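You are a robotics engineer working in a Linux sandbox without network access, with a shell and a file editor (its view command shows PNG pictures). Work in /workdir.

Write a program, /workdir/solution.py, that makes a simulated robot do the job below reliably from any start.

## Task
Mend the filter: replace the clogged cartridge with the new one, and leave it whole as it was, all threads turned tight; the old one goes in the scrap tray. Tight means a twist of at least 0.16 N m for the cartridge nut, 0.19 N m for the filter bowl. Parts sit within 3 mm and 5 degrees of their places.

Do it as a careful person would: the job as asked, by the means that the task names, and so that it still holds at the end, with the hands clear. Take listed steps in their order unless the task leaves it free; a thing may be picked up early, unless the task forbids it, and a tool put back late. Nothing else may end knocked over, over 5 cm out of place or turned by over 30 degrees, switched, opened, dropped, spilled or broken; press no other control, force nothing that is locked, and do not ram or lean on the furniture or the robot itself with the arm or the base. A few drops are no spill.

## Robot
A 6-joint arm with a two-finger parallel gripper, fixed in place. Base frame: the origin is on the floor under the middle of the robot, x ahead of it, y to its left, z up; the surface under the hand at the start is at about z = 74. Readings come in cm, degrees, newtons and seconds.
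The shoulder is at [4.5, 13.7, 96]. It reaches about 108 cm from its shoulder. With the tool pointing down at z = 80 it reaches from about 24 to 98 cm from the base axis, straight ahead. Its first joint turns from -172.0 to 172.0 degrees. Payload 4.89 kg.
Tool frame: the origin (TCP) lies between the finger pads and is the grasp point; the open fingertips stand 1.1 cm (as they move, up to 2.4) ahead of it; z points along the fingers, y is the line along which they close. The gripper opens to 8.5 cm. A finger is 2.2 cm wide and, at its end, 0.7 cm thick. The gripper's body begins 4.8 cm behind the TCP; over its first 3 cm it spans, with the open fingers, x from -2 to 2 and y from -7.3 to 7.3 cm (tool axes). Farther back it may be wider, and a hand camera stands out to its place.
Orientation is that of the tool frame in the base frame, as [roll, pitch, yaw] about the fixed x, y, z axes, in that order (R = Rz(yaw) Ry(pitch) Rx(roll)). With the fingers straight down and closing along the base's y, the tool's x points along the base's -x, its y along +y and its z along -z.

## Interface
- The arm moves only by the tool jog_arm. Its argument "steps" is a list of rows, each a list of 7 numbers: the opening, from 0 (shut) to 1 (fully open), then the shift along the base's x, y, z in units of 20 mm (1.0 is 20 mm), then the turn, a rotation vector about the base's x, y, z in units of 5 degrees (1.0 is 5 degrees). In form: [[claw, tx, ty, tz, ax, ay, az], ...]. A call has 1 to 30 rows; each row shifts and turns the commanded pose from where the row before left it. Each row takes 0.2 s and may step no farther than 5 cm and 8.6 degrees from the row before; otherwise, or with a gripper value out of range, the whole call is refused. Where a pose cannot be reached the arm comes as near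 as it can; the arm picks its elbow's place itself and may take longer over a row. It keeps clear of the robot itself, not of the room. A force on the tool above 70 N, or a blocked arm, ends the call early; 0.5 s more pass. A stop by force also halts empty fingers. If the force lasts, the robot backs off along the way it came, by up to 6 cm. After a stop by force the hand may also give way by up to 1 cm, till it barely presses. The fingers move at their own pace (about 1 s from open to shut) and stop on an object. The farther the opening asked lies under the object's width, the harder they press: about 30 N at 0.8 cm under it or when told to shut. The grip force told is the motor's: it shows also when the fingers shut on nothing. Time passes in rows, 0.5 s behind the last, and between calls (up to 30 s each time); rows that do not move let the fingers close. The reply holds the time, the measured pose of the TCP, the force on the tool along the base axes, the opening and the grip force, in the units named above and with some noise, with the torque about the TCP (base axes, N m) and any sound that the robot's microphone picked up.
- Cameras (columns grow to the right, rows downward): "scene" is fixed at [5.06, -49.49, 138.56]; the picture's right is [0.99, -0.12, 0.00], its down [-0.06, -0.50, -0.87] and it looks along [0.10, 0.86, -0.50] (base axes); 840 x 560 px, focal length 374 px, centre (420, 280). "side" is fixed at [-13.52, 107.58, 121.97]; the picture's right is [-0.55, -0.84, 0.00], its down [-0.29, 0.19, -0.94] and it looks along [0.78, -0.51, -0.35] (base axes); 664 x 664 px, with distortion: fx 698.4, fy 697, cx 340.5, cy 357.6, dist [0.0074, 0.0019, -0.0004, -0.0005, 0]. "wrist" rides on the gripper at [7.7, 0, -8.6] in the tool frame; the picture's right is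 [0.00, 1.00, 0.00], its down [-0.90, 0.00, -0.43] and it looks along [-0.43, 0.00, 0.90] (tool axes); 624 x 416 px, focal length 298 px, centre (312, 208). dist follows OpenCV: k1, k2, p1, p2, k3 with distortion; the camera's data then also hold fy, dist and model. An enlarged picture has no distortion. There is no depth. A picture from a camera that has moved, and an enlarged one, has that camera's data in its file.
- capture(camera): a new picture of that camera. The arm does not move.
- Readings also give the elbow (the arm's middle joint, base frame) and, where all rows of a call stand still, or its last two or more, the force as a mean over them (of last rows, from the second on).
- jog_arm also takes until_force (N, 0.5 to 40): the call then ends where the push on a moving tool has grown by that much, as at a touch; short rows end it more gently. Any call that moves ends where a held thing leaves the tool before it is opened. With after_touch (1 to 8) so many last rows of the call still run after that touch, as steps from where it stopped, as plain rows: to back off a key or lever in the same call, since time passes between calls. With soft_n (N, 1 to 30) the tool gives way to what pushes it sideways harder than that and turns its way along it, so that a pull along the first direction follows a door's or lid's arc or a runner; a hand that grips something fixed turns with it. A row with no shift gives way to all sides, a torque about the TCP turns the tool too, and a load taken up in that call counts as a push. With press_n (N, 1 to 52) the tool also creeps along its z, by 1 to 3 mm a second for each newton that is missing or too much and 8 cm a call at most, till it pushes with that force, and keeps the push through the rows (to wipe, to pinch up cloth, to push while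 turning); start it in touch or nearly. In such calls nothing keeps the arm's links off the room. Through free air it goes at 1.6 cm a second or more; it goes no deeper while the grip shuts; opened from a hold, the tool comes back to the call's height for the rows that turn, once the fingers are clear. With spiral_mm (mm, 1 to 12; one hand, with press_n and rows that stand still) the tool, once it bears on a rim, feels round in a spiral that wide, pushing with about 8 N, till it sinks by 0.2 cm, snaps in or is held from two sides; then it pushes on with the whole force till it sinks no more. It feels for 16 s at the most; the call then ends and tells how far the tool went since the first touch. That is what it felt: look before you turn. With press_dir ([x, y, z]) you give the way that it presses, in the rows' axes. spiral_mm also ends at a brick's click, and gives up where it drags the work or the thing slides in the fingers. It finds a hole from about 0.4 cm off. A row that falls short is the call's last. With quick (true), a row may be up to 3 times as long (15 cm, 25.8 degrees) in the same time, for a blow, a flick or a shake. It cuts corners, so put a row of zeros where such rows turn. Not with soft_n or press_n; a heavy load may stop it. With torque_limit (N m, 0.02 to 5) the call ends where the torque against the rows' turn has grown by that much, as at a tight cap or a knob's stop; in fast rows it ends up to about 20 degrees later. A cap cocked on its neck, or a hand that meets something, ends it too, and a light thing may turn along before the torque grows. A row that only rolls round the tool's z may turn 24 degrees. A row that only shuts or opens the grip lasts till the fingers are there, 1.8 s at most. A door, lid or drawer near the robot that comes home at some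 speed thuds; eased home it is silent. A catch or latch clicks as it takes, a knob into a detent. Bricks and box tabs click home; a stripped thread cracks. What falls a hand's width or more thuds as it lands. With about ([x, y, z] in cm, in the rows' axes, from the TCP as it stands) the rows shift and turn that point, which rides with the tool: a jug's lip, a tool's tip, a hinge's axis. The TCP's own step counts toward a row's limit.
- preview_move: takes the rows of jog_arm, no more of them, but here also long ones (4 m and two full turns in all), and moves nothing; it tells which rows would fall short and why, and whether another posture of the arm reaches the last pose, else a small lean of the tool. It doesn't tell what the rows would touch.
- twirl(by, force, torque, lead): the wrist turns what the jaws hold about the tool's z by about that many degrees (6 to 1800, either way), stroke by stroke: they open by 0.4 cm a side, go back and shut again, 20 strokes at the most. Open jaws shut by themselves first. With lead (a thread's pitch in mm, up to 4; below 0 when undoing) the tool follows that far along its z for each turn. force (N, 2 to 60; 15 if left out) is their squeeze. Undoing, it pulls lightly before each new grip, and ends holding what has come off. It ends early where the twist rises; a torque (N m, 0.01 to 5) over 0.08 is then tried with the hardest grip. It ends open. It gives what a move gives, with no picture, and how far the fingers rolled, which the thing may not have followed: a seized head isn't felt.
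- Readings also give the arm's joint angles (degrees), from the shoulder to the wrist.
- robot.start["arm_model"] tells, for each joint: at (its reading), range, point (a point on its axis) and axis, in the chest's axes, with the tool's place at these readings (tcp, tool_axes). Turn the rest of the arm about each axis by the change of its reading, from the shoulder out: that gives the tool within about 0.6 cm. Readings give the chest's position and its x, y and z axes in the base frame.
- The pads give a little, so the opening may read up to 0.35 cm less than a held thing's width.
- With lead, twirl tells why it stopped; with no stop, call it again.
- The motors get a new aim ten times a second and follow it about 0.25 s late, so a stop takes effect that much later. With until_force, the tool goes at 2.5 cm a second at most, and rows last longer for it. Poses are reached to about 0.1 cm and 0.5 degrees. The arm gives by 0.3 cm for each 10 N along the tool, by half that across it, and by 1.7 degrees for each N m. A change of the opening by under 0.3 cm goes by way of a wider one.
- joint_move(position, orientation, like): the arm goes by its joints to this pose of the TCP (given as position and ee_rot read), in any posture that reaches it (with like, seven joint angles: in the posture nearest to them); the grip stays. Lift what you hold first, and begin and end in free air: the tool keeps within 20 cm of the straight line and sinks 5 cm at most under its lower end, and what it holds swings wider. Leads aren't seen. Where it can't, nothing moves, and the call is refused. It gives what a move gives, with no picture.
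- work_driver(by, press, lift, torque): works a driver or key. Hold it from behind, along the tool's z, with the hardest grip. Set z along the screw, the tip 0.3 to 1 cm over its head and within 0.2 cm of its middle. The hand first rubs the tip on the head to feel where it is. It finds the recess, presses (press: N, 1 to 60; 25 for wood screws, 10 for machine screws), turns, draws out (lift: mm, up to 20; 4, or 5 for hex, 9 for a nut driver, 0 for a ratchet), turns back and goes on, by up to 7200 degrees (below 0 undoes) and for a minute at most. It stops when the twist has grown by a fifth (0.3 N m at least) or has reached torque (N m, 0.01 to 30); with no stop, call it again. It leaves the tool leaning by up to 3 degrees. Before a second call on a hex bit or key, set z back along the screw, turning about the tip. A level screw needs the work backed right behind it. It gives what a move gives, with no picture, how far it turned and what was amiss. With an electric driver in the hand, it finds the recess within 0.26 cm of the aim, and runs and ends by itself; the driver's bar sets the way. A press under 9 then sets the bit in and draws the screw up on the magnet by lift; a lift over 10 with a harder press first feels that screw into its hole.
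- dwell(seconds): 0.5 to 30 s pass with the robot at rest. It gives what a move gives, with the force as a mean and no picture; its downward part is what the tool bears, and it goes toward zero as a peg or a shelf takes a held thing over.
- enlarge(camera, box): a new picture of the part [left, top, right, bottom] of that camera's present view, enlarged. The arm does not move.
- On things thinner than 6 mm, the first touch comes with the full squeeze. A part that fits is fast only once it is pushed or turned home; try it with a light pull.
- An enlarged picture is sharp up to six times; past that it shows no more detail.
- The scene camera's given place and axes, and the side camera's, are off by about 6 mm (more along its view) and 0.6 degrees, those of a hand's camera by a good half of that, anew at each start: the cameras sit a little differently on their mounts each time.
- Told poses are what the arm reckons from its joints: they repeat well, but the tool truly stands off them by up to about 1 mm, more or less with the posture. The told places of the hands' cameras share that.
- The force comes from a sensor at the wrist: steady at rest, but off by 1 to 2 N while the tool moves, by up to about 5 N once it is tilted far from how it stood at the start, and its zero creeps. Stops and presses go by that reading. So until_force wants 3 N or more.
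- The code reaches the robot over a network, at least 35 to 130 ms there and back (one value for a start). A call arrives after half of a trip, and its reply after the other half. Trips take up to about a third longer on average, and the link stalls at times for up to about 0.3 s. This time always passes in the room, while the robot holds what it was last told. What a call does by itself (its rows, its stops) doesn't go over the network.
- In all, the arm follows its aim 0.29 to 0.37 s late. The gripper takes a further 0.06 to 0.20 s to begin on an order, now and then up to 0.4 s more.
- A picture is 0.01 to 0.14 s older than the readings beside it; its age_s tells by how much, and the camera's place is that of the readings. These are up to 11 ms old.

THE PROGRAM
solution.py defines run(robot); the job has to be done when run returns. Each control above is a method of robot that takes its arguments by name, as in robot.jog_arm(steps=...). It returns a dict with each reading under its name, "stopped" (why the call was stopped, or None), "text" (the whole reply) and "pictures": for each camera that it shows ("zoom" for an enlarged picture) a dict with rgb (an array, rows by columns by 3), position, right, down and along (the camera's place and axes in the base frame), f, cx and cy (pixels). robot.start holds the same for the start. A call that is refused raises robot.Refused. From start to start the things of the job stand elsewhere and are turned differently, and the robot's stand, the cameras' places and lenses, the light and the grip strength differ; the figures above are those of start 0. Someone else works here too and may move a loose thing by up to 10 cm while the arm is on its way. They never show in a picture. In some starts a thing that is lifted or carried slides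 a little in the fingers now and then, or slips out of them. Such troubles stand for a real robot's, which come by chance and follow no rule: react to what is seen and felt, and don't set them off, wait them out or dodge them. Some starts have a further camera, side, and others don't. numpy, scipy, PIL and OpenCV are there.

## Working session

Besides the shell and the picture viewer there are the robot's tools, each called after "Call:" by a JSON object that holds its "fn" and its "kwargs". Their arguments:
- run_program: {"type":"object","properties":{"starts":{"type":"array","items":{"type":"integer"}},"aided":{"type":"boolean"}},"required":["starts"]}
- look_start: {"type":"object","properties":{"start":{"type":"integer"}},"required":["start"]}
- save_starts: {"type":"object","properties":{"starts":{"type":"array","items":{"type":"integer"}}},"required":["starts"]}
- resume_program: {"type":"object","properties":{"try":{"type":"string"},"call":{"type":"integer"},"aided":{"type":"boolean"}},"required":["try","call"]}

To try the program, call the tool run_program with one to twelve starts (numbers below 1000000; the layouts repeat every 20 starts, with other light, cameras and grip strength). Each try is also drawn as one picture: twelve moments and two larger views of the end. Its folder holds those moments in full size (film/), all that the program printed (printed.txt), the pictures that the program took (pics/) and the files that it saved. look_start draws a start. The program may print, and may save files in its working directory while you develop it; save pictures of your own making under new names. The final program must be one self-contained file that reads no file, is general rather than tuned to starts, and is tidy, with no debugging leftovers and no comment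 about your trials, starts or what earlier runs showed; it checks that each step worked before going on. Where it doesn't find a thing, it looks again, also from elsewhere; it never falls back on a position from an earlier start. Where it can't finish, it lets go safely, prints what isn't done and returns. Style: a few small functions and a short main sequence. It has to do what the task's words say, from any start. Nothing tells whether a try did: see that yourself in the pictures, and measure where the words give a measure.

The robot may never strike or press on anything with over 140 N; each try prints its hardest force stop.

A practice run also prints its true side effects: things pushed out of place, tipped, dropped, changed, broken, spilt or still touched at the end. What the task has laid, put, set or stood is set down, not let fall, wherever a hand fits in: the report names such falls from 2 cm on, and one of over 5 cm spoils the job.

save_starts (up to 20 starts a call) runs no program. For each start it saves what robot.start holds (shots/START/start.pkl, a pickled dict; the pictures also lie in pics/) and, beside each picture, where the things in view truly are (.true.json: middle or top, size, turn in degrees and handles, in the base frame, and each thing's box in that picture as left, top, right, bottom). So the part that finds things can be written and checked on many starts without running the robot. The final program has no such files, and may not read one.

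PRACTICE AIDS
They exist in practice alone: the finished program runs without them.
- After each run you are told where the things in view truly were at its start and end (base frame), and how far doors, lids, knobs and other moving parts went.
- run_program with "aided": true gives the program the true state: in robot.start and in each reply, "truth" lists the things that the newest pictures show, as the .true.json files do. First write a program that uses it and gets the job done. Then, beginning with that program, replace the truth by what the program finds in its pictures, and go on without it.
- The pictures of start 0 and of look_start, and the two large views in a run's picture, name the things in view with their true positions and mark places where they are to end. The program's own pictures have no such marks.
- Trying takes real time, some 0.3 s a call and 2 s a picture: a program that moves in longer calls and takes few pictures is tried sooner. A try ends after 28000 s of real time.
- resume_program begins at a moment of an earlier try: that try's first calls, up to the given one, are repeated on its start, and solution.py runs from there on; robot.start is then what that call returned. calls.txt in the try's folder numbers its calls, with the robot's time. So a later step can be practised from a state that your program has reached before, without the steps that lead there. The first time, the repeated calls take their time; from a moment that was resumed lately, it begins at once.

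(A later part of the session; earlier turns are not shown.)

```bash
cd /workdir && grep -c "did not go on" runs/0[234]*/printed.txt | grep -v ":0"; grep -c "not down on its seat" runs/0[234]*/printed.txt | grep -v ":0"
```

```text
runs/024_start208/printed.txt:1
runs/025_start219/printed.txt:10
runs/026_start205/printed.txt:1
runs/026_start226/printed.txt:1
runs/028_start244/printed.txt:1
runs/030_start258/printed.txt:1
runs/031_start318/printed.txt:1
runs/033_start266/printed.txt:1
runs/033_start267/printed.txt:1
runs/037_start280/printed.txt:1
runs/027_start251/printed.txt:1
runs/048_start372/printed.txt:14
runs/049_start372/printed.txt:14
```

Call:
{"fn": "run_program", "kwargs": {"starts": [372,376,377,378,379,380,381,382,383,384,385,386]}}

```text
start 372: the program ran to its end; ended at 746 s after 343 calls; force stops 0; side effects: none; picture: runs/050_start372/film.png
truly, at the start (base frame, cm): new cartridge middle [55.5, 34.4, 76.7], turned -179.0 degrees; cartridge nut middle [70.0, 34.6, 83.8], turned -45.0 degrees; filter bowl middle [70.0, 34.6, 81.8], turned -45.0 degrees; clogged cartridge middle [70.0, 34.6, 80.1], turned -45.0 degrees; scrap top [59.4, 55.2, 74.4], turned -42.0 degrees
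truly, at the end (base frame, cm): new cartridge middle [70.1, 34.6, 80.1], turned 0.0 degrees; cartridge nut middle [70.0, 34.6, 83.8], turned 31.0 degrees; filter bowl middle [70.0, 34.6, 81.8], turned 176.0 degrees; clogged cartridge middle [59.5, 55.3, 77.1], turned -20.0 degrees; scrap top [59.4, 55.2, 74.4], turned -42.0 degrees; scrap tray middle [59.4, 55.2, 75.7], turned -42.0 degrees

start 376: the program ran to its end; ended at 742 s after 337 calls; force stops 0; side effects: none; picture: runs/050_start376/film.png
truly, at the start (base frame, cm): new cartridge middle [55.9, 30.1, 76.7], turned -74.0 degrees; cartridge nut middle [55.9, 41.7, 83.8], turned -45.0 degrees; filter bowl middle [55.9, 41.7, 81.8], turned -45.0 degrees; clogged cartridge middle [55.9, 41.7, 80.1], turned -45.0 degrees; scrap top [45.3, 62.2, 74.4], turned -42.0 degrees; scrap tray middle [45.3, 62.2, 75.7], turned -42.0 degrees
truly, at the end (base frame, cm): new cartridge middle [55.9, 41.7, 80.1], turned 59.0 degrees; cartridge nut middle [55.9, 41.7, 83.8], turned 61.0 degrees; filter bowl middle [55.9, 41.7, 81.8], turned -179.0 degrees; clogged cartridge middle [45.5, 62.6, 77.1], turned -20.0 degrees; scrap top [45.3, 62.2, 74.4], turned -42.0 degrees; scrap tray middle [45.3, 62.2, 75.7], turned -42.0 degrees

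start 377: the program ran to its end; ended at 761 s after 342 calls; force stops 0; side effects: none; picture: runs/050_start377/film.png
truly, at the start (base frame, cm): new cartridge middle [53.9, 35.6, 76.7], turned 38.0 degrees; cartridge nut middle [66.5, 45.3, 83.8], turned -45.0 degrees; filter bowl middle [66.5, 45.3, 81.8], turned -45.0 degrees; clogged cartridge middle [66.5, 45.3, 80.1], turned -45.0 degrees; scrap top [55.9, 65.8, 74.4], turned -42.0 degrees
truly, at the end (base frame, cm): new cartridge middle [66.5, 45.3, 80.1], turned -145.0 degrees; cartridge nut middle [66.5, 45.3, 83.8], turned 27.0 degrees; filter bowl middle [66.5, 45.3, 81.8], turned -179.0 degrees; clogged cartridge middle [56.1, 66.0, 77.1], turned -24.0 degrees; scrap top [55.9, 65.8, 74.4], turned -42.0 degrees; scrap tray middle [55.9, 65.8, 75.7], turned -42.0 degrees

start 378: the program ran to its end; ended at 872 s after 396 calls; force stops 0; side effects: none; picture: runs/050_start378/film.png
truly, at the start (base frame, cm): new cartridge middle [71.1, 23.9, 76.7], turned -98.0 degrees; cartridge nut middle [59.4, 45.3, 83.8], turned -45.0 degrees; filter bowl middle [59.4, 45.3, 81.8], turned -45.0 degrees; clogged cartridge middle [59.4, 45.3, 80.1], turned -45.0 degrees; scrap top [48.8, 65.8, 74.4], turned -42.0 degrees
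truly, at the end (base frame, cm): new cartridge middle [59.3, 45.3, 80.1], turned 154.0 degrees; cartridge nut middle [59.4, 45.3, 83.8], turned 73.0 degrees; filter bowl middle [59.4, 45.3, 81.8], turned 179.0 degrees; clogged cartridge middle [48.9, 66.0, 77.1], turned -22.0 degrees; scrap top [48.8, 65.8, 74.4], turned -42.0 degrees; scrap tray middle [48.8, 65.8, 75.7], turned -42.0 degrees
new cartridge: it slipped out of the fingers
cartridge nut: it slipped out of the fingers

start 379: the program ran to its end; ended at 723 s after 347 calls; force stops 0; side effects: none; picture: runs/050_start379/film.png
truly, at the start (base frame, cm): new cartridge middle [73.1, 40.4, 76.7], turned 40.0 degrees; cartridge nut middle [66.5, 52.3, 83.8], turned -45.0 degrees; filter bowl middle [66.5, 52.3, 81.8], turned -45.0 degrees; clogged cartridge middle [66.5, 52.3, 80.1], turned -45.0 degrees; scrap top [55.9, 72.8, 74.4], turned -42.0 degrees
truly, at the end (base frame, cm): new cartridge middle [66.5, 52.4, 80.1], turned -162.0 degrees; cartridge nut middle [66.5, 52.3, 83.8], turned 33.0 degrees; filter bowl middle [66.5, 52.3, 81.8], turned -177.0 degrees; clogged cartridge middle [55.9, 73.1, 77.1], turned -23.0 degrees; scrap top [55.9, 72.8, 74.4], turned -42.0 degrees; scrap tray middle [55.9, 72.8, 75.7], turned -42.0 degrees
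filter bowl: it is not where it was seen

start 380: the program ran to its end; ended at 1122 s after 494 calls; force stops 0; side effects: vf scrap was pushed out of place; picture: runs/050_start380/film.png
truly, at the start (base frame, cm): new cartridge middle [59.7, 44.4, 76.7], turned 164.0 degrees; cartridge nut middle [62.9, 55.9, 83.8], turned -45.0 degrees; filter bowl middle [62.9, 55.9, 81.8], turned -45.0 degrees; clogged cartridge middle [62.9, 55.9, 80.1], turned -45.0 degrees; scrap top [52.3, 76.4, 74.4], turned -42.0 degrees
truly, at the end (base frame, cm): new cartridge middle [62.9, 55.9, 80.1], turned -42.0 degrees; cartridge nut middle [62.9, 55.9, 83.8], turned -67.0 degrees; filter bowl middle [62.9, 55.9, 81.8], turned 180.0 degrees; clogged cartridge middle [45.3, 76.8, 77.1], turned 25.0 degrees; scrap top [45.6, 74.6, 74.4], turned -13.0 degrees; scrap tray middle [45.6, 74.6, 75.7], turned -13.0 degrees
cartridge nut: it is not where it was seen
cartridge nut: the fingers did not pass it
cartridge nut: the fingers did not pass it
cartridge nut: the fingers did not close on it
cartridge nut: the fingers did not pass it
cartridge nut: the fingers did not close on it
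cartridge nut: the fingers did not pass it
cartridge nut: the fingers did not close on it
cartridge nut: the fingers did not close on it
cartridge nut: the fingers did not close on it
cartridge nut: the fingers did not close on it

start 381: the program ran to its end; ended at 812 s after 354 calls; force stops 0; side effects: none; picture: runs/050_start381/film.png
truly, at the start (base frame, cm): new cartridge middle [79.4, 37.8, 76.7], turned 1.0 degrees; cartridge nut middle [62.9, 41.7, 83.8], turned -45.0 degrees; filter bowl middle [62.9, 41.7, 81.8], turned -45.0 degrees; clogged cartridge middle [62.9, 41.7, 80.1], turned -45.0 degrees; scrap top [52.3, 62.2, 74.4], turned -42.0 degrees
truly, at the end (base frame, cm): new cartridge middle [62.9, 41.7, 80.1], turned -175.0 degrees; cartridge nut middle [62.9, 41.7, 83.8], turned 19.0 degrees; filter bowl middle [62.9, 41.7, 81.8], turned 178.0 degrees; clogged cartridge middle [52.6, 62.6, 77.1], turned -21.0 degrees; scrap top [52.3, 62.2, 74.4], turned -42.0 degrees; scrap tray middle [52.3, 62.2, 75.7], turned -42.0 degrees
cartridge nut: it is not where it was seen

start 382: the program ran to its end; ended at 923 s after 432 calls; force stops 0; side effects: none; picture: runs/050_start382/film.png
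truly, at the start (base frame, cm): new cartridge middle [89.3, 33.8, 76.7], turned 28.0 degrees; cartridge nut middle [70.0, 41.7, 83.8], turned -45.0 degrees; filter bowl middle [70.0, 41.7, 81.8], turned -45.0 degrees; clogged cartridge middle [70.0, 41.7, 80.1], turned -45.0 degrees; scrap top [59.4, 62.2, 74.4], turned -42.0 degrees
truly, at the end (base frame, cm): new cartridge middle [69.9, 41.7, 80.1], turned -177.0 degrees; cartridge nut middle [70.0, 41.7, 83.8], turned 159.0 degrees; filter bowl middle [70.0, 41.7, 81.8], turned -170.0 degrees; clogged cartridge middle [59.6, 62.5, 77.1], turned -22.0 degrees; scrap top [59.4, 62.2, 74.4], turned -42.0 degrees; scrap tray middle [59.4, 62.2, 75.7], turned -42.0 degrees
new cartridge: it slipped out of the fingers
new cartridge, on the filter: the fingers did not close on it
cartridge nut: it is not where it was seen
cartridge nut: the fingers did not pass it
cartridge nut: the fingers did not pass it

start 383: the program ran to its end; ended at 717 s after 339 calls; force stops 0; side effects: none; picture: runs/050_start383/film.png
truly, at the start (base frame, cm): new cartridge middle [69.4, 24.3, 76.7], turned -125.0 degrees; cartridge nut middle [66.5, 45.3, 83.8], turned -45.0 degrees; filter bowl middle [66.5, 45.3, 81.8], turned -45.0 degrees; clogged cartridge middle [66.5, 45.3, 80.1], turned -45.0 degrees; scrap top [55.9, 65.8, 74.4], turned -42.0 degrees
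truly, at the end (base frame, cm): new cartridge middle [66.5, 45.2, 80.1], turned 67.0 degrees; cartridge nut middle [66.5, 45.3, 83.8], turned 59.0 degrees; filter bowl middle [66.5, 45.3, 81.8], turned 179.0 degrees; clogged cartridge middle [56.1, 66.0, 77.1], turned -23.0 degrees; scrap top [55.9, 65.8, 74.4], turned -42.0 degrees; scrap tray middle [55.9, 65.8, 75.7], turned -42.0 degrees

start 384: the program ran to its end; ended at 778 s after 347 calls; force stops 0; side effects: none; picture: runs/050_start384/film.png
truly, at the start (base frame, cm): new cartridge middle [84.3, 40.1, 76.7], turned 127.0 degrees; cartridge nut middle [66.5, 45.3, 83.8], turned -45.0 degrees; filter bowl middle [66.5, 45.3, 81.8], turned -45.0 degrees; clogged cartridge middle [66.5, 45.3, 80.1], turned -45.0 degrees; scrap top [55.9, 65.8, 74.4], turned -42.0 degrees
truly, at the end (base frame, cm): new cartridge middle [66.5, 45.3, 80.1], turned -50.0 degrees; cartridge nut middle [66.5, 45.3, 83.8], turned 57.0 degrees; filter bowl middle [66.5, 45.3, 81.8], turned 177.0 degrees; clogged cartridge middle [55.9, 66.0, 77.1], turned -22.0 degrees; scrap top [55.9, 65.8, 74.4], turned -42.0 degrees; scrap tray middle [55.9, 65.8, 75.7], turned -42.0 degrees
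new cartridge: it is not where it was seen

start 385: the program ran to its end; ended at 761 s after 339 calls; force stops 0; side effects: none; picture: runs/050_start385/film.png
truly, at the start (base frame, cm): new cartridge middle [71.3, 35.8, 76.7], turned 94.0 degrees; cartridge nut middle [77.1, 41.7, 83.8], turned -45.0 degrees; filter bowl middle [77.1, 41.7, 81.8], turned -45.0 degrees; clogged cartridge middle [77.1, 41.7, 80.1], turned -45.0 degrees; scrap top [66.5, 62.2, 74.4], turned -42.0 degrees
truly, at the end (base frame, cm): new cartridge middle [77.1, 41.7, 80.1], turned -88.0 degrees; cartridge nut middle [77.1, 41.7, 83.8], turned 29.0 degrees; filter bowl middle [77.1, 41.7, 81.8], turned 178.0 degrees; clogged cartridge middle [66.8, 62.4, 77.1], turned -23.0 degrees; scrap top [66.5, 62.2, 74.4], turned -42.0 degrees; scrap tray middle [66.5, 62.2, 75.7], turned -42.0 degrees

start 386: the program ran to its end; ended at 1016 s after 451 calls; force stops 0; side effects: none; picture: runs/050_start386/film.png
truly, at the start (base frame, cm): new cartridge middle [78.2, 31.6, 76.7], turned 150.0 degrees; cartridge nut middle [70.0, 48.8, 83.8], turned -45.0 degrees; filter bowl middle [70.0, 48.8, 81.8], turned -45.0 degrees; clogged cartridge middle [70.0, 48.8, 80.1], turned -45.0 degrees; scrap top [59.4, 69.3, 74.4], turned -42.0 degrees
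truly, at the end (base frame, cm): new cartridge middle [70.0, 48.8, 80.1], turned -22.0 degrees; cartridge nut middle [70.0, 48.8, 83.8], turned 128.0 degrees; filter bowl middle [70.0, 48.8, 81.8], turned 176.0 degrees; clogged cartridge middle [59.5, 69.6, 77.1], turned -26.0 degrees; scrap top [59.4, 69.3, 74.4], turned -42.0 degrees; scrap tray middle [59.4, 69.3, 75.7], turned -42.0 degrees
cartridge nut: it slipped out of the fingers
cartridge nut: it stood on its head
cartridge nut: the fingers did not close on it
cartridge nut: it lay on its side
```

```bash
cd /workdir && grep top_error runs/050_start372/log.txt | grep =; grep -n "PRINT" runs/050_start380/log.txt | head -3; grep "cnut.*set_down<park" runs/050_start380/log.txt | tail -1 | cut -c1-120; awk '/newc top_error<mount/{f=1} f' runs/050_start380/log.txt | grep -v "look<\|overlook<search" | cut -c1-165 | head -120
```

```text
   = top_error 0.23 cpu0.0
   = top_error 0.01 cpu0.0
   = top_error -0.01 cpu0.0
   = top_error 0.02 cpu0.0
248:PRINT cartridge nut: it is not where it was seen
262:PRINT cartridge nut: the fingers did not pass it
277:PRINT cartridge nut: the fingers did not pass it
155 cnut travel<set_down<park t288.1 p[42.07, 62.35, 89.95] r[180.0, -0.1, -124.5] F[-0.2, 0.6, -0.5] Tz-0.04 w4.88 g0
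202 newc top_error<mount t385.2 p[62.86, 55.87, 87.82] r[-180.0, 0.1, 1.3] F[0.1, 0.3, -0.9] Tz-0.04 w5.0 g0
203 newc open<top_error<mount t386.8 p[62.87, 55.88, 87.82] r[-180.0, 0.1, 1.3] F[0.13, 0.33, -0.96] Tz-0.03 w1.87 g0
204 newc lower<top_error<mount t391.7 p[62.88, 55.88, 85.26] r[-180.0, 0.1, 1.3] F[0.6, 0.0, 1.2] Tz-0.01 w1.87 g0 stopped in row 22: the force on the tool changed b
205 newc top_error<mount t392.7 p[62.89, 55.89, 86.73] r[-180.0, 0.1, 1.3] F[0.8, 0.4, -0.5] Tz-0.04 w1.87 g0
   = top_error -0.04 cpu0.0
   = find_part [0.81, [42.14, 62.47], [0.0, 0.0, 1.0]] cpu1.5
210 cnut travel<pick_up<fetch t408.7 p[42.11, 62.49, 89.96] r[179.9, -0.1, -94.7] F[0.2, 0.2, 0.2] Tz-0.01 w8.48 g0
   = find_part [0.85, [42.14, 62.33], [0.0, 0.0, 1.0]] cpu0.4
212 cnut lower<pick_up<fetch t414.6 p[42.17, 62.5, 78.94] r[179.9, -0.1, -94.7] F[0.1, 0.4, 0.1] Tz-0.01 w8.48 g0
   = find_part [0.14, [46.36, 66.48], [0.97, -0.26, -0.0]] cpu0.3
PRINT cartridge nut: it is not where it was seen
   = find_part [0.91, [47.68, 67.95], [0.0, 0.0, 1.0]] cpu1.3
217 cnut travel<pick_up<fetch t429.1 p[47.66, 68.02, 89.86] r[180.0, 0.1, -70.6] F[0.6, 0.5, -0.2] Tz-0.02 w8.48 g0
   = find_part [0.82, [47.6, 67.87], [0.0, 0.0, 1.0]] cpu0.3
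219 cnut lower<pick_up<fetch t434.9 p[47.69, 68.01, 78.88] r[-179.9, 0.1, -70.7] F[0.3, 0.1, 0.4] Tz-0.02 w8.48 g0
   = find_part [0.92, [47.63, 67.74], [0.0, 0.0, 1.0]] cpu0.5
221 cnut pick_up<fetch<mount t436.4 p[47.61, 67.8, 78.88] r[-179.9, 0.1, -70.7] F[0.3, 0.8, -0.1] Tz-0.02 w8.48 g0
222 cnut open<grip_crosswise<pick_up t437.9 p[47.81, 67.9, 79.46] r[-179.0, 0.4, -70.8] F[1.91, 0.6, 6.34] Tz-0.09 w4.97 g3
223 cnut lower<grip_crosswise<pick_up t439.1 p[47.79, 67.91, 79.51] r[-179.2, 0.2, -70.8] F[1.1, 0.7, 2.2] Tz-0.05 w4.91 g1 stopped in row 3: the force on the tool c
PRINT cartridge nut: the fingers did not pass it
   = find_part [0.7, [47.57, 67.9], [0.0, 0.0, 1.0]] cpu1.5
228 cnut travel<pick_up<fetch t456.1 p[47.67, 67.93, 89.94] r[179.9, 0.0, -95.5] F[0.3, -0.1, -0.1] Tz-0.02 w8.48 g0
   = find_part [0.77, [47.6, 67.76], [0.0, 0.0, 1.0]] cpu0.4
230 cnut lower<pick_up<fetch t462.0 p[47.67, 67.97, 78.96] r[179.9, 0.0, -95.6] F[0.2, 0.3, 0.1] Tz-0.02 w8.48 g0
   = find_part [0.85, [47.55, 67.8], [0.0, 0.0, 1.0]] cpu0.5
232 cnut pick_up<fetch<mount t463.6 p[47.6, 67.85, 78.93] r[179.9, 0.0, -95.6] F[0.3, 0.9, 0.0] Tz-0.02 w8.48 g0
233 cnut open<grip_crosswise<pick_up t465.1 p[47.79, 67.88, 79.48] r[-179.3, 0.3, -95.7] F[1.79, 0.18, 6.52] Tz-0.08 w4.97 g3
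234 cnut lower<grip_crosswise<pick_up t466.2 p[47.74, 67.86, 79.51] r[-179.0, 0.3, -95.7] F[1.0, 1.6, 2.1] Tz-0.02 w4.91 g1 stopped in row 3: the force on the tool c
PRINT cartridge nut: the fingers did not pass it
   = find_part [0.67, [47.42, 68.05], [0.0, 0.0, 1.0]] cpu1.5
239 cnut travel<pick_up<fetch t486.1 p[47.32, 68.08, 89.8] r[179.9, -0.2, -45.2] F[0.3, 0.3, -0.2] Tz-0.01 w8.48 g0
   = find_part [0.75, [47.62, 67.93], [0.0, 0.0, 1.0]] cpu0.4
241 cnut lower<pick_up<fetch t491.8 p[47.35, 68.11, 78.88] r[180.0, -0.2, -45.2] F[0.2, 0.4, 0.1] Tz-0.02 w8.48 g0
   = find_part [0.83, [47.74, 67.91], [0.0, 0.0, 1.0]] cpu0.6
243 cnut pick_up<fetch<mount t493.5 p[47.67, 67.92, 78.9] r[180.0, -0.2, -45.2] F[0.1, 0.8, -0.3] Tz-0.03 w8.48 g0
244 cnut open<grip_crosswise<pick_up t495.0 p[47.66, 67.93, 78.9] r[180.0, -0.2, -45.2] F[0.05, 0.82, -0.36] Tz-0.03 w4.88 g0
245 cnut lower<grip_crosswise<pick_up t496.8 p[47.67, 67.94, 76.56] r[180.0, -0.2, -45.2] F[0.2, 0.2, -0.2] Tz-0.03 w4.88 g0
246 cnut open<take<grip_crosswise t502.5 p[47.71, 67.95, 76.72] r[-179.8, -0.1, -45.4] F[-0.29, -0.13, 3.91] Tz-0.11 w2.75 g37
247 cnut open<take<grip_crosswise t504.3 p[47.71, 67.95, 76.73] r[-179.9, -0.1, -45.3] F[-0.06, 0.22, -0.4] Tz-0.03 w4.84 g0
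PRINT cartridge nut: the fingers did not close on it
   = find_part [0.39, [47.62, 67.87], [0.0, 0.0, 1.0]] cpu1.4
   = find_part [0.57, [47.62, 67.9], [0.0, 0.0, 1.0]] cpu1.1
   = find_part [0.57, [47.51, 67.88], [0.0, 0.0, 1.0]] cpu1.0
   = find_part [0.35, [47.5, 67.99], [0.0, 0.0, 1.0]] cpu1.6
   = find_part [0.43, [47.96, 68.09], [0.0, 0.0, 1.0]] cpu1.4
   = find_part [0.59, [47.42, 67.81], [0.0, 0.0, 1.0]] cpu1.0
   = find_part [0.49, [47.55, 67.73], [0.0, 0.0, 1.0]] cpu1.3
   = find_part [0.58, [47.59, 67.66], [0.0, 0.0, 1.0]] cpu1.6
   = find_part [0.5, [47.34, 67.75], [0.0, 0.0, 1.0]] cpu1.5
268 cnut travel<pick_up<fetch t563.9 p[47.36, 67.8, 89.96] r[-179.9, -0.2, -120.6] F[0.1, 0.1, -0.2] Tz-0.02 w8.51 g0
   = find_part [0.56, [47.57, 67.75], [0.0, 0.0, 1.0]] cpu0.4
270 cnut lower<pick_up<fetch t569.8 p[47.39, 67.82, 78.92] r[180.0, -0.2, -120.7] F[0.2, 0.0, 0.0] Tz-0.01 w8.51 g0
   = find_part [0.54, [47.56, 67.69], [0.0, 0.0, 1.0]] cpu0.5
272 cnut pick_up<fetch<mount t571.4 p[47.55, 67.67, 78.9] r[180.0, -0.2, -120.7] F[0.2, 0.6, -0.4] Tz-0.03 w8.51 g0
273 cnut open<grip_crosswise<pick_up t572.9 p[47.75, 67.69, 79.48] r[-179.2, 0.3, -120.8] F[1.56, -0.44, 6.39] Tz-0.08 w4.91 g3
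274 cnut lower<grip_crosswise<pick_up t574.0 p[47.71, 67.69, 79.52] r[-179.2, 0.3, -120.9] F[0.7, 0.3, 2.1] Tz-0.04 w4.84 g1 stopped in row 2: the force on the tool 
PRINT cartridge nut: the fingers did not pass it
   = find_part [0.52, [47.44, 67.82], [0.0, 0.0, 1.0]] cpu1.2
   = find_part [0.61, [47.39, 67.77], [0.0, 0.0, 1.0]] cpu1.2
281 cnut travel<pick_up<fetch t593.2 p[47.26, 67.74, 89.82] r[179.8, 0.1, -20.6] F[0.5, 0.7, -0.7] Tz-0.01 w8.51 g0
   = find_part [0.59, [47.51, 67.7], [0.0, 0.0, 1.0]] cpu0.3
283 cnut lower<pick_up<fetch t598.8 p[47.29, 67.76, 78.8] r[179.8, 0.1, -20.6] F[-0.2, 0.4, -0.3] Tz0.0 w8.51 g0
   = find_part [0.5, [47.57, 67.59], [0.87, 0.5, 0.0]] cpu0.6
285 cnut pick_up<fetch<mount t600.5 p[47.47, 67.63, 78.83] r[179.8, 0.1, -20.7] F[-0.1, 0.1, -0.2] Tz-0.01 w8.51 g0
286 cnut open<grip_crosswise<pick_up t602.0 p[47.47, 67.63, 78.83] r[179.8, 0.1, -20.6] F[-0.11, 0.39, -0.19] Tz-0.02 w4.84 g0
287 cnut lower<grip_crosswise<pick_up t603.8 p[47.44, 67.61, 76.55] r[179.8, 0.1, -20.6] F[-0.4, 0.4, -0.2] Tz-0.01 w4.84 g0
288 cnut open<take<grip_crosswise t609.5 p[47.47, 67.63, 76.75] r[-179.9, 0.1, -20.6] F[0.22, 1.07, 3.09] Tz-0.03 w2.68 g38
289 cnut open<take<grip_crosswise t610.8 p[47.46, 67.64, 76.55] r[-179.9, 0.1, -20.6] F[0.08, 0.51, 0.74] Tz-0.03 w4.91 g0
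PRINT cartridge nut: the fingers did not close on it
   = find_part [0.67, [47.1, 67.59], [0.0, 0.0, 1.0]] cpu1.1
294 cnut travel<pick_up<fetch t627.1 p[47.05, 67.6, 89.98] r[-180.0, -0.2, -145.3] F[0.2, 0.8, -0.3] Tz-0.01 w8.51 g0
   = find_part [0.65, [46.95, 67.52], [0.0, 0.0, 1.0]] cpu0.4
296 cnut lower<pick_up<fetch t633.1 p[47.04, 67.57, 78.68] r[-180.0, -0.2, -145.3] F[-0.1, 0.6, 0.2] Tz-0.02 w8.51 g0
   = find_part [0.59, [46.98, 67.47], [0.0, 0.0, 1.0]] cpu0.6
298 cnut pick_up<fetch<mount t634.7 p[46.93, 67.5, 78.71] r[-180.0, -0.2, -145.3] F[0.1, 0.7, -0.1] Tz-0.02 w8.51 g0
299 cnut open<grip_crosswise<pick_up t636.5 p[46.96, 67.66, 79.45] r[179.0, 0.1, -145.2] F[-1.33, 2.39, 8.43] Tz-0.03 w5.04 g4
300 cnut lower<grip_crosswise<pick_up t637.6 p[46.98, 67.64, 79.53] r[179.2, 0.0, -145.1] F[-0.7, 0.9, 2.4] Tz-0.03 w4.91 g0 stopped in row 3: the force on the tool 
PRINT cartridge nut: the fingers did not pass it
   = find_part [0.41, [47.12, 67.4], [0.0, 0.0, 1.0]] cpu1.7
   = find_part [0.59, [47.4, 67.58], [0.0, 0.0, 1.0]] cpu1.4
   = find_part [0.62, [47.04, 67.28], [0.0, 0.0, 1.0]] cpu1.1
309 cnut travel<pick_up<fetch t664.5 p[47.0, 67.36, 89.92] r[179.9, 0.2, 4.3] F[0.1, 0.3, 0.5] Tz-0.02 w8.51 g0
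   = find_part [0.58, [47.21, 67.33], [0.0, 0.0, 1.0]] cpu0.4
311 cnut lower<pick_up<fetch t670.4 p[47.0, 67.4, 78.89] r[179.9, 0.2, 4.2] F[-0.4, 0.2, 0.2] Tz-0.02 w8.51 g0
   = find_part [0.51, [47.09, 67.17], [0.0, 0.0, 1.0]] cpu0.5
313 cnut pick_up<fetch<mount t672.0 p[47.06, 67.29, 78.94] r[179.9, 0.2, 4.2] F[-0.2, 0.6, -0.3] Tz-0.03 w8.51 g0
314 cnut open<grip_crosswise<pick_up t673.5 p[47.06, 67.29, 78.94] r[179.9, 0.2, 4.2] F[-0.13, 0.68, -0.1] Tz-0.02 w4.91 g0
315 cnut lower<grip_crosswise<pick_up t675.3 p[47.05, 67.25, 76.53] r[179.9, 0.2, 4.2] F[0.7, 0.9, 0.5] Tz-0.01 w4.91 g0
316 cnut open<take<grip_crosswise t681.0 p[47.06, 67.28, 76.74] r[-179.9, 0.1, 4.2] F[-0.12, 0.45, 3.71] Tz0.0 w2.68 g38
317 cnut open<take<grip_crosswise t682.8 p[47.05, 67.27, 76.74] r[180.0, 0.1, 4.2] F[0.26, 0.77, 0.05] Tz-0.02 w4.91 g0
PRINT cartridge nut: the fingers did not close on it
   = find_part [0.55, [47.46, 67.19], [0.0, 0.0, 1.0]] cpu1.7
   = find_part [0.67, [47.06, 66.95], [0.0, 0.0, 1.0]] cpu1.3
324 cnut travel<pick_up<fetch t706.8 p[47.06, 66.95, 89.84] r[-179.9, -0.2, -170.9] F[0.1, 0.2, 0.5] Tz-0.02 w8.51 g0
   = find_part [0.56, [47.01, 67.01], [0.0, 0.0, 1.0]] cpu0.4
326 cnut lower<pick_up<fetch t712.7 p[47.03, 66.97, 78.76] r[-179.9, -0.3, -170.8] F[0.2, 0.8, 0.0] Tz-0.02 w8.51 g0
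   = find_part [0.53, [46.85, 66.99], [0.0, 0.0, 1.0]] cpu0.8
328 cnut pick_up<fetch<mount t714.6 p[46.84, 67.05, 78.81] r[-179.9, -0.2, -170.8] F[0.2, 0.1, -0.3] Tz-0.02 w8.51 g0
329 cnut open<grip_crosswise<pick_up t716.1 p[46.84, 67.05, 78.81] r[-179.9, -0.2, -170.8] F[0.38, 0.5, -0.29] Tz-0.02 w4.91 g0
330 cnut lower<grip_crosswise<pick_up t717.9 p[46.85, 67.05, 76.59] r[-179.9, -0.2, -170.8] F[0.2, 0.8, 0.3] Tz-0.02 w4.91 g0
331 cnut open<take<grip_crosswise t723.6 p[46.84, 67.0, 76.73] r[179.9, -0.2, -170.9] F[0.1, 0.76, 3.26] Tz-0.06 w2.72 g38
332 cnut open<take<grip_crosswise t725.0 p[46.84, 67.02, 76.54] r[179.9, -0.2, -170.9] F[-0.09, 0.67, 1.08] Tz-0.02 w4.91 g0
PRINT cartridge nut: the fingers did not close on it
   = find_part [0.6, [47.06, 66.85], [0.0, 0.0, 1.0]] cpu1.2
337 cnut travel<pick_up<fetch t739.7 p[47.12, 66.84, 89.85] r[180.0, 0.1, 29.1] F[0.0, 0.4, 0.0] Tz0.0 w8.51 g0
   = find_part [0.64, [47.05, 66.96], [0.0, 0.0, 1.0]] cpu0.4
339 cnut lower<pick_up<fetch t745.6 p[47.09, 66.83, 78.81] r[180.0, 0.1, 29.0] F[-0.3, 0.4, 0.4] Tz-0.01 w8.51 g0
   = find_part [0.56, [47.08, 66.84], [0.0, 0.0, 1.0]] cpu0.6
341 cnut pick_up<fetch<mount t747.3 p[47.09, 66.83, 78.82] r[180.0, 0.1, 29.0] F[-0.3, 0.6, -0.1] Tz-0.01 w8.51 g0
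342 cnut open<grip_crosswise<pick_up t748.8 p[47.09, 66.83, 78.82] r[180.0, 0.1, 29.0] F[-0.19, 0.62, 0.11] Tz-0.01 w4.91 g0
343 cnut lower<grip_crosswise<pick_up t750.5 p[47.08, 66.83, 76.51] r[180.0, 0.1, 29.0] F[-0.4, 0.4, -0.3] Tz-0.02 w4.91 g0
344 cnut open<take<grip_crosswise t756.3 p[47.1, 66.83, 76.74] r[-179.8, -0.1, 29.0] F[-0.22, 0.82, 3.48] Tz-0.04 w2.72 g38
345 cnut open<take<grip_crosswise t757.6 p[47.07, 66.8, 76.52] r[-179.8, -0.1, 29.0] F[-0.11, 0.52, 1.17] Tz-0.02 w4.91 g0
PRINT cartridge nut: the fingers did not close on it
   = find_part [0.62, [47.22, 66.76], [0.0, 0.0, 1.0]] cpu1.4
350 cnut travel<pick_up<fetch t773.1 p[47.31, 66.81, 89.75] r[-179.8, 0.0, 164.0] F[-0.2, 0.3, 0.6] Tz-0.01 w8.51 g0
   = find_part [0.64, [47.15, 66.61], [0.0, 0.0, 1.0]] cpu0.4
352 cnut lower<pick_up<fetch t778.8 p[47.32, 66.84, 78.79] r[-179.8, 0.0, 164.1] F[0.0, 0.7, 0.3] Tz-0.01 w8.51 g0
   = find_part [0.59, [47.02, 66.63], [-0.5, 0.87, 0.0]] cpu0.6
354 cnut pick_up<fetch<mount t780.5 p[47.19, 66.67, 78.84] r[-179.8, 0.0, 164.1] F[0.5, 0.5, 0.1] Tz-0.03 w8.51 g0
```

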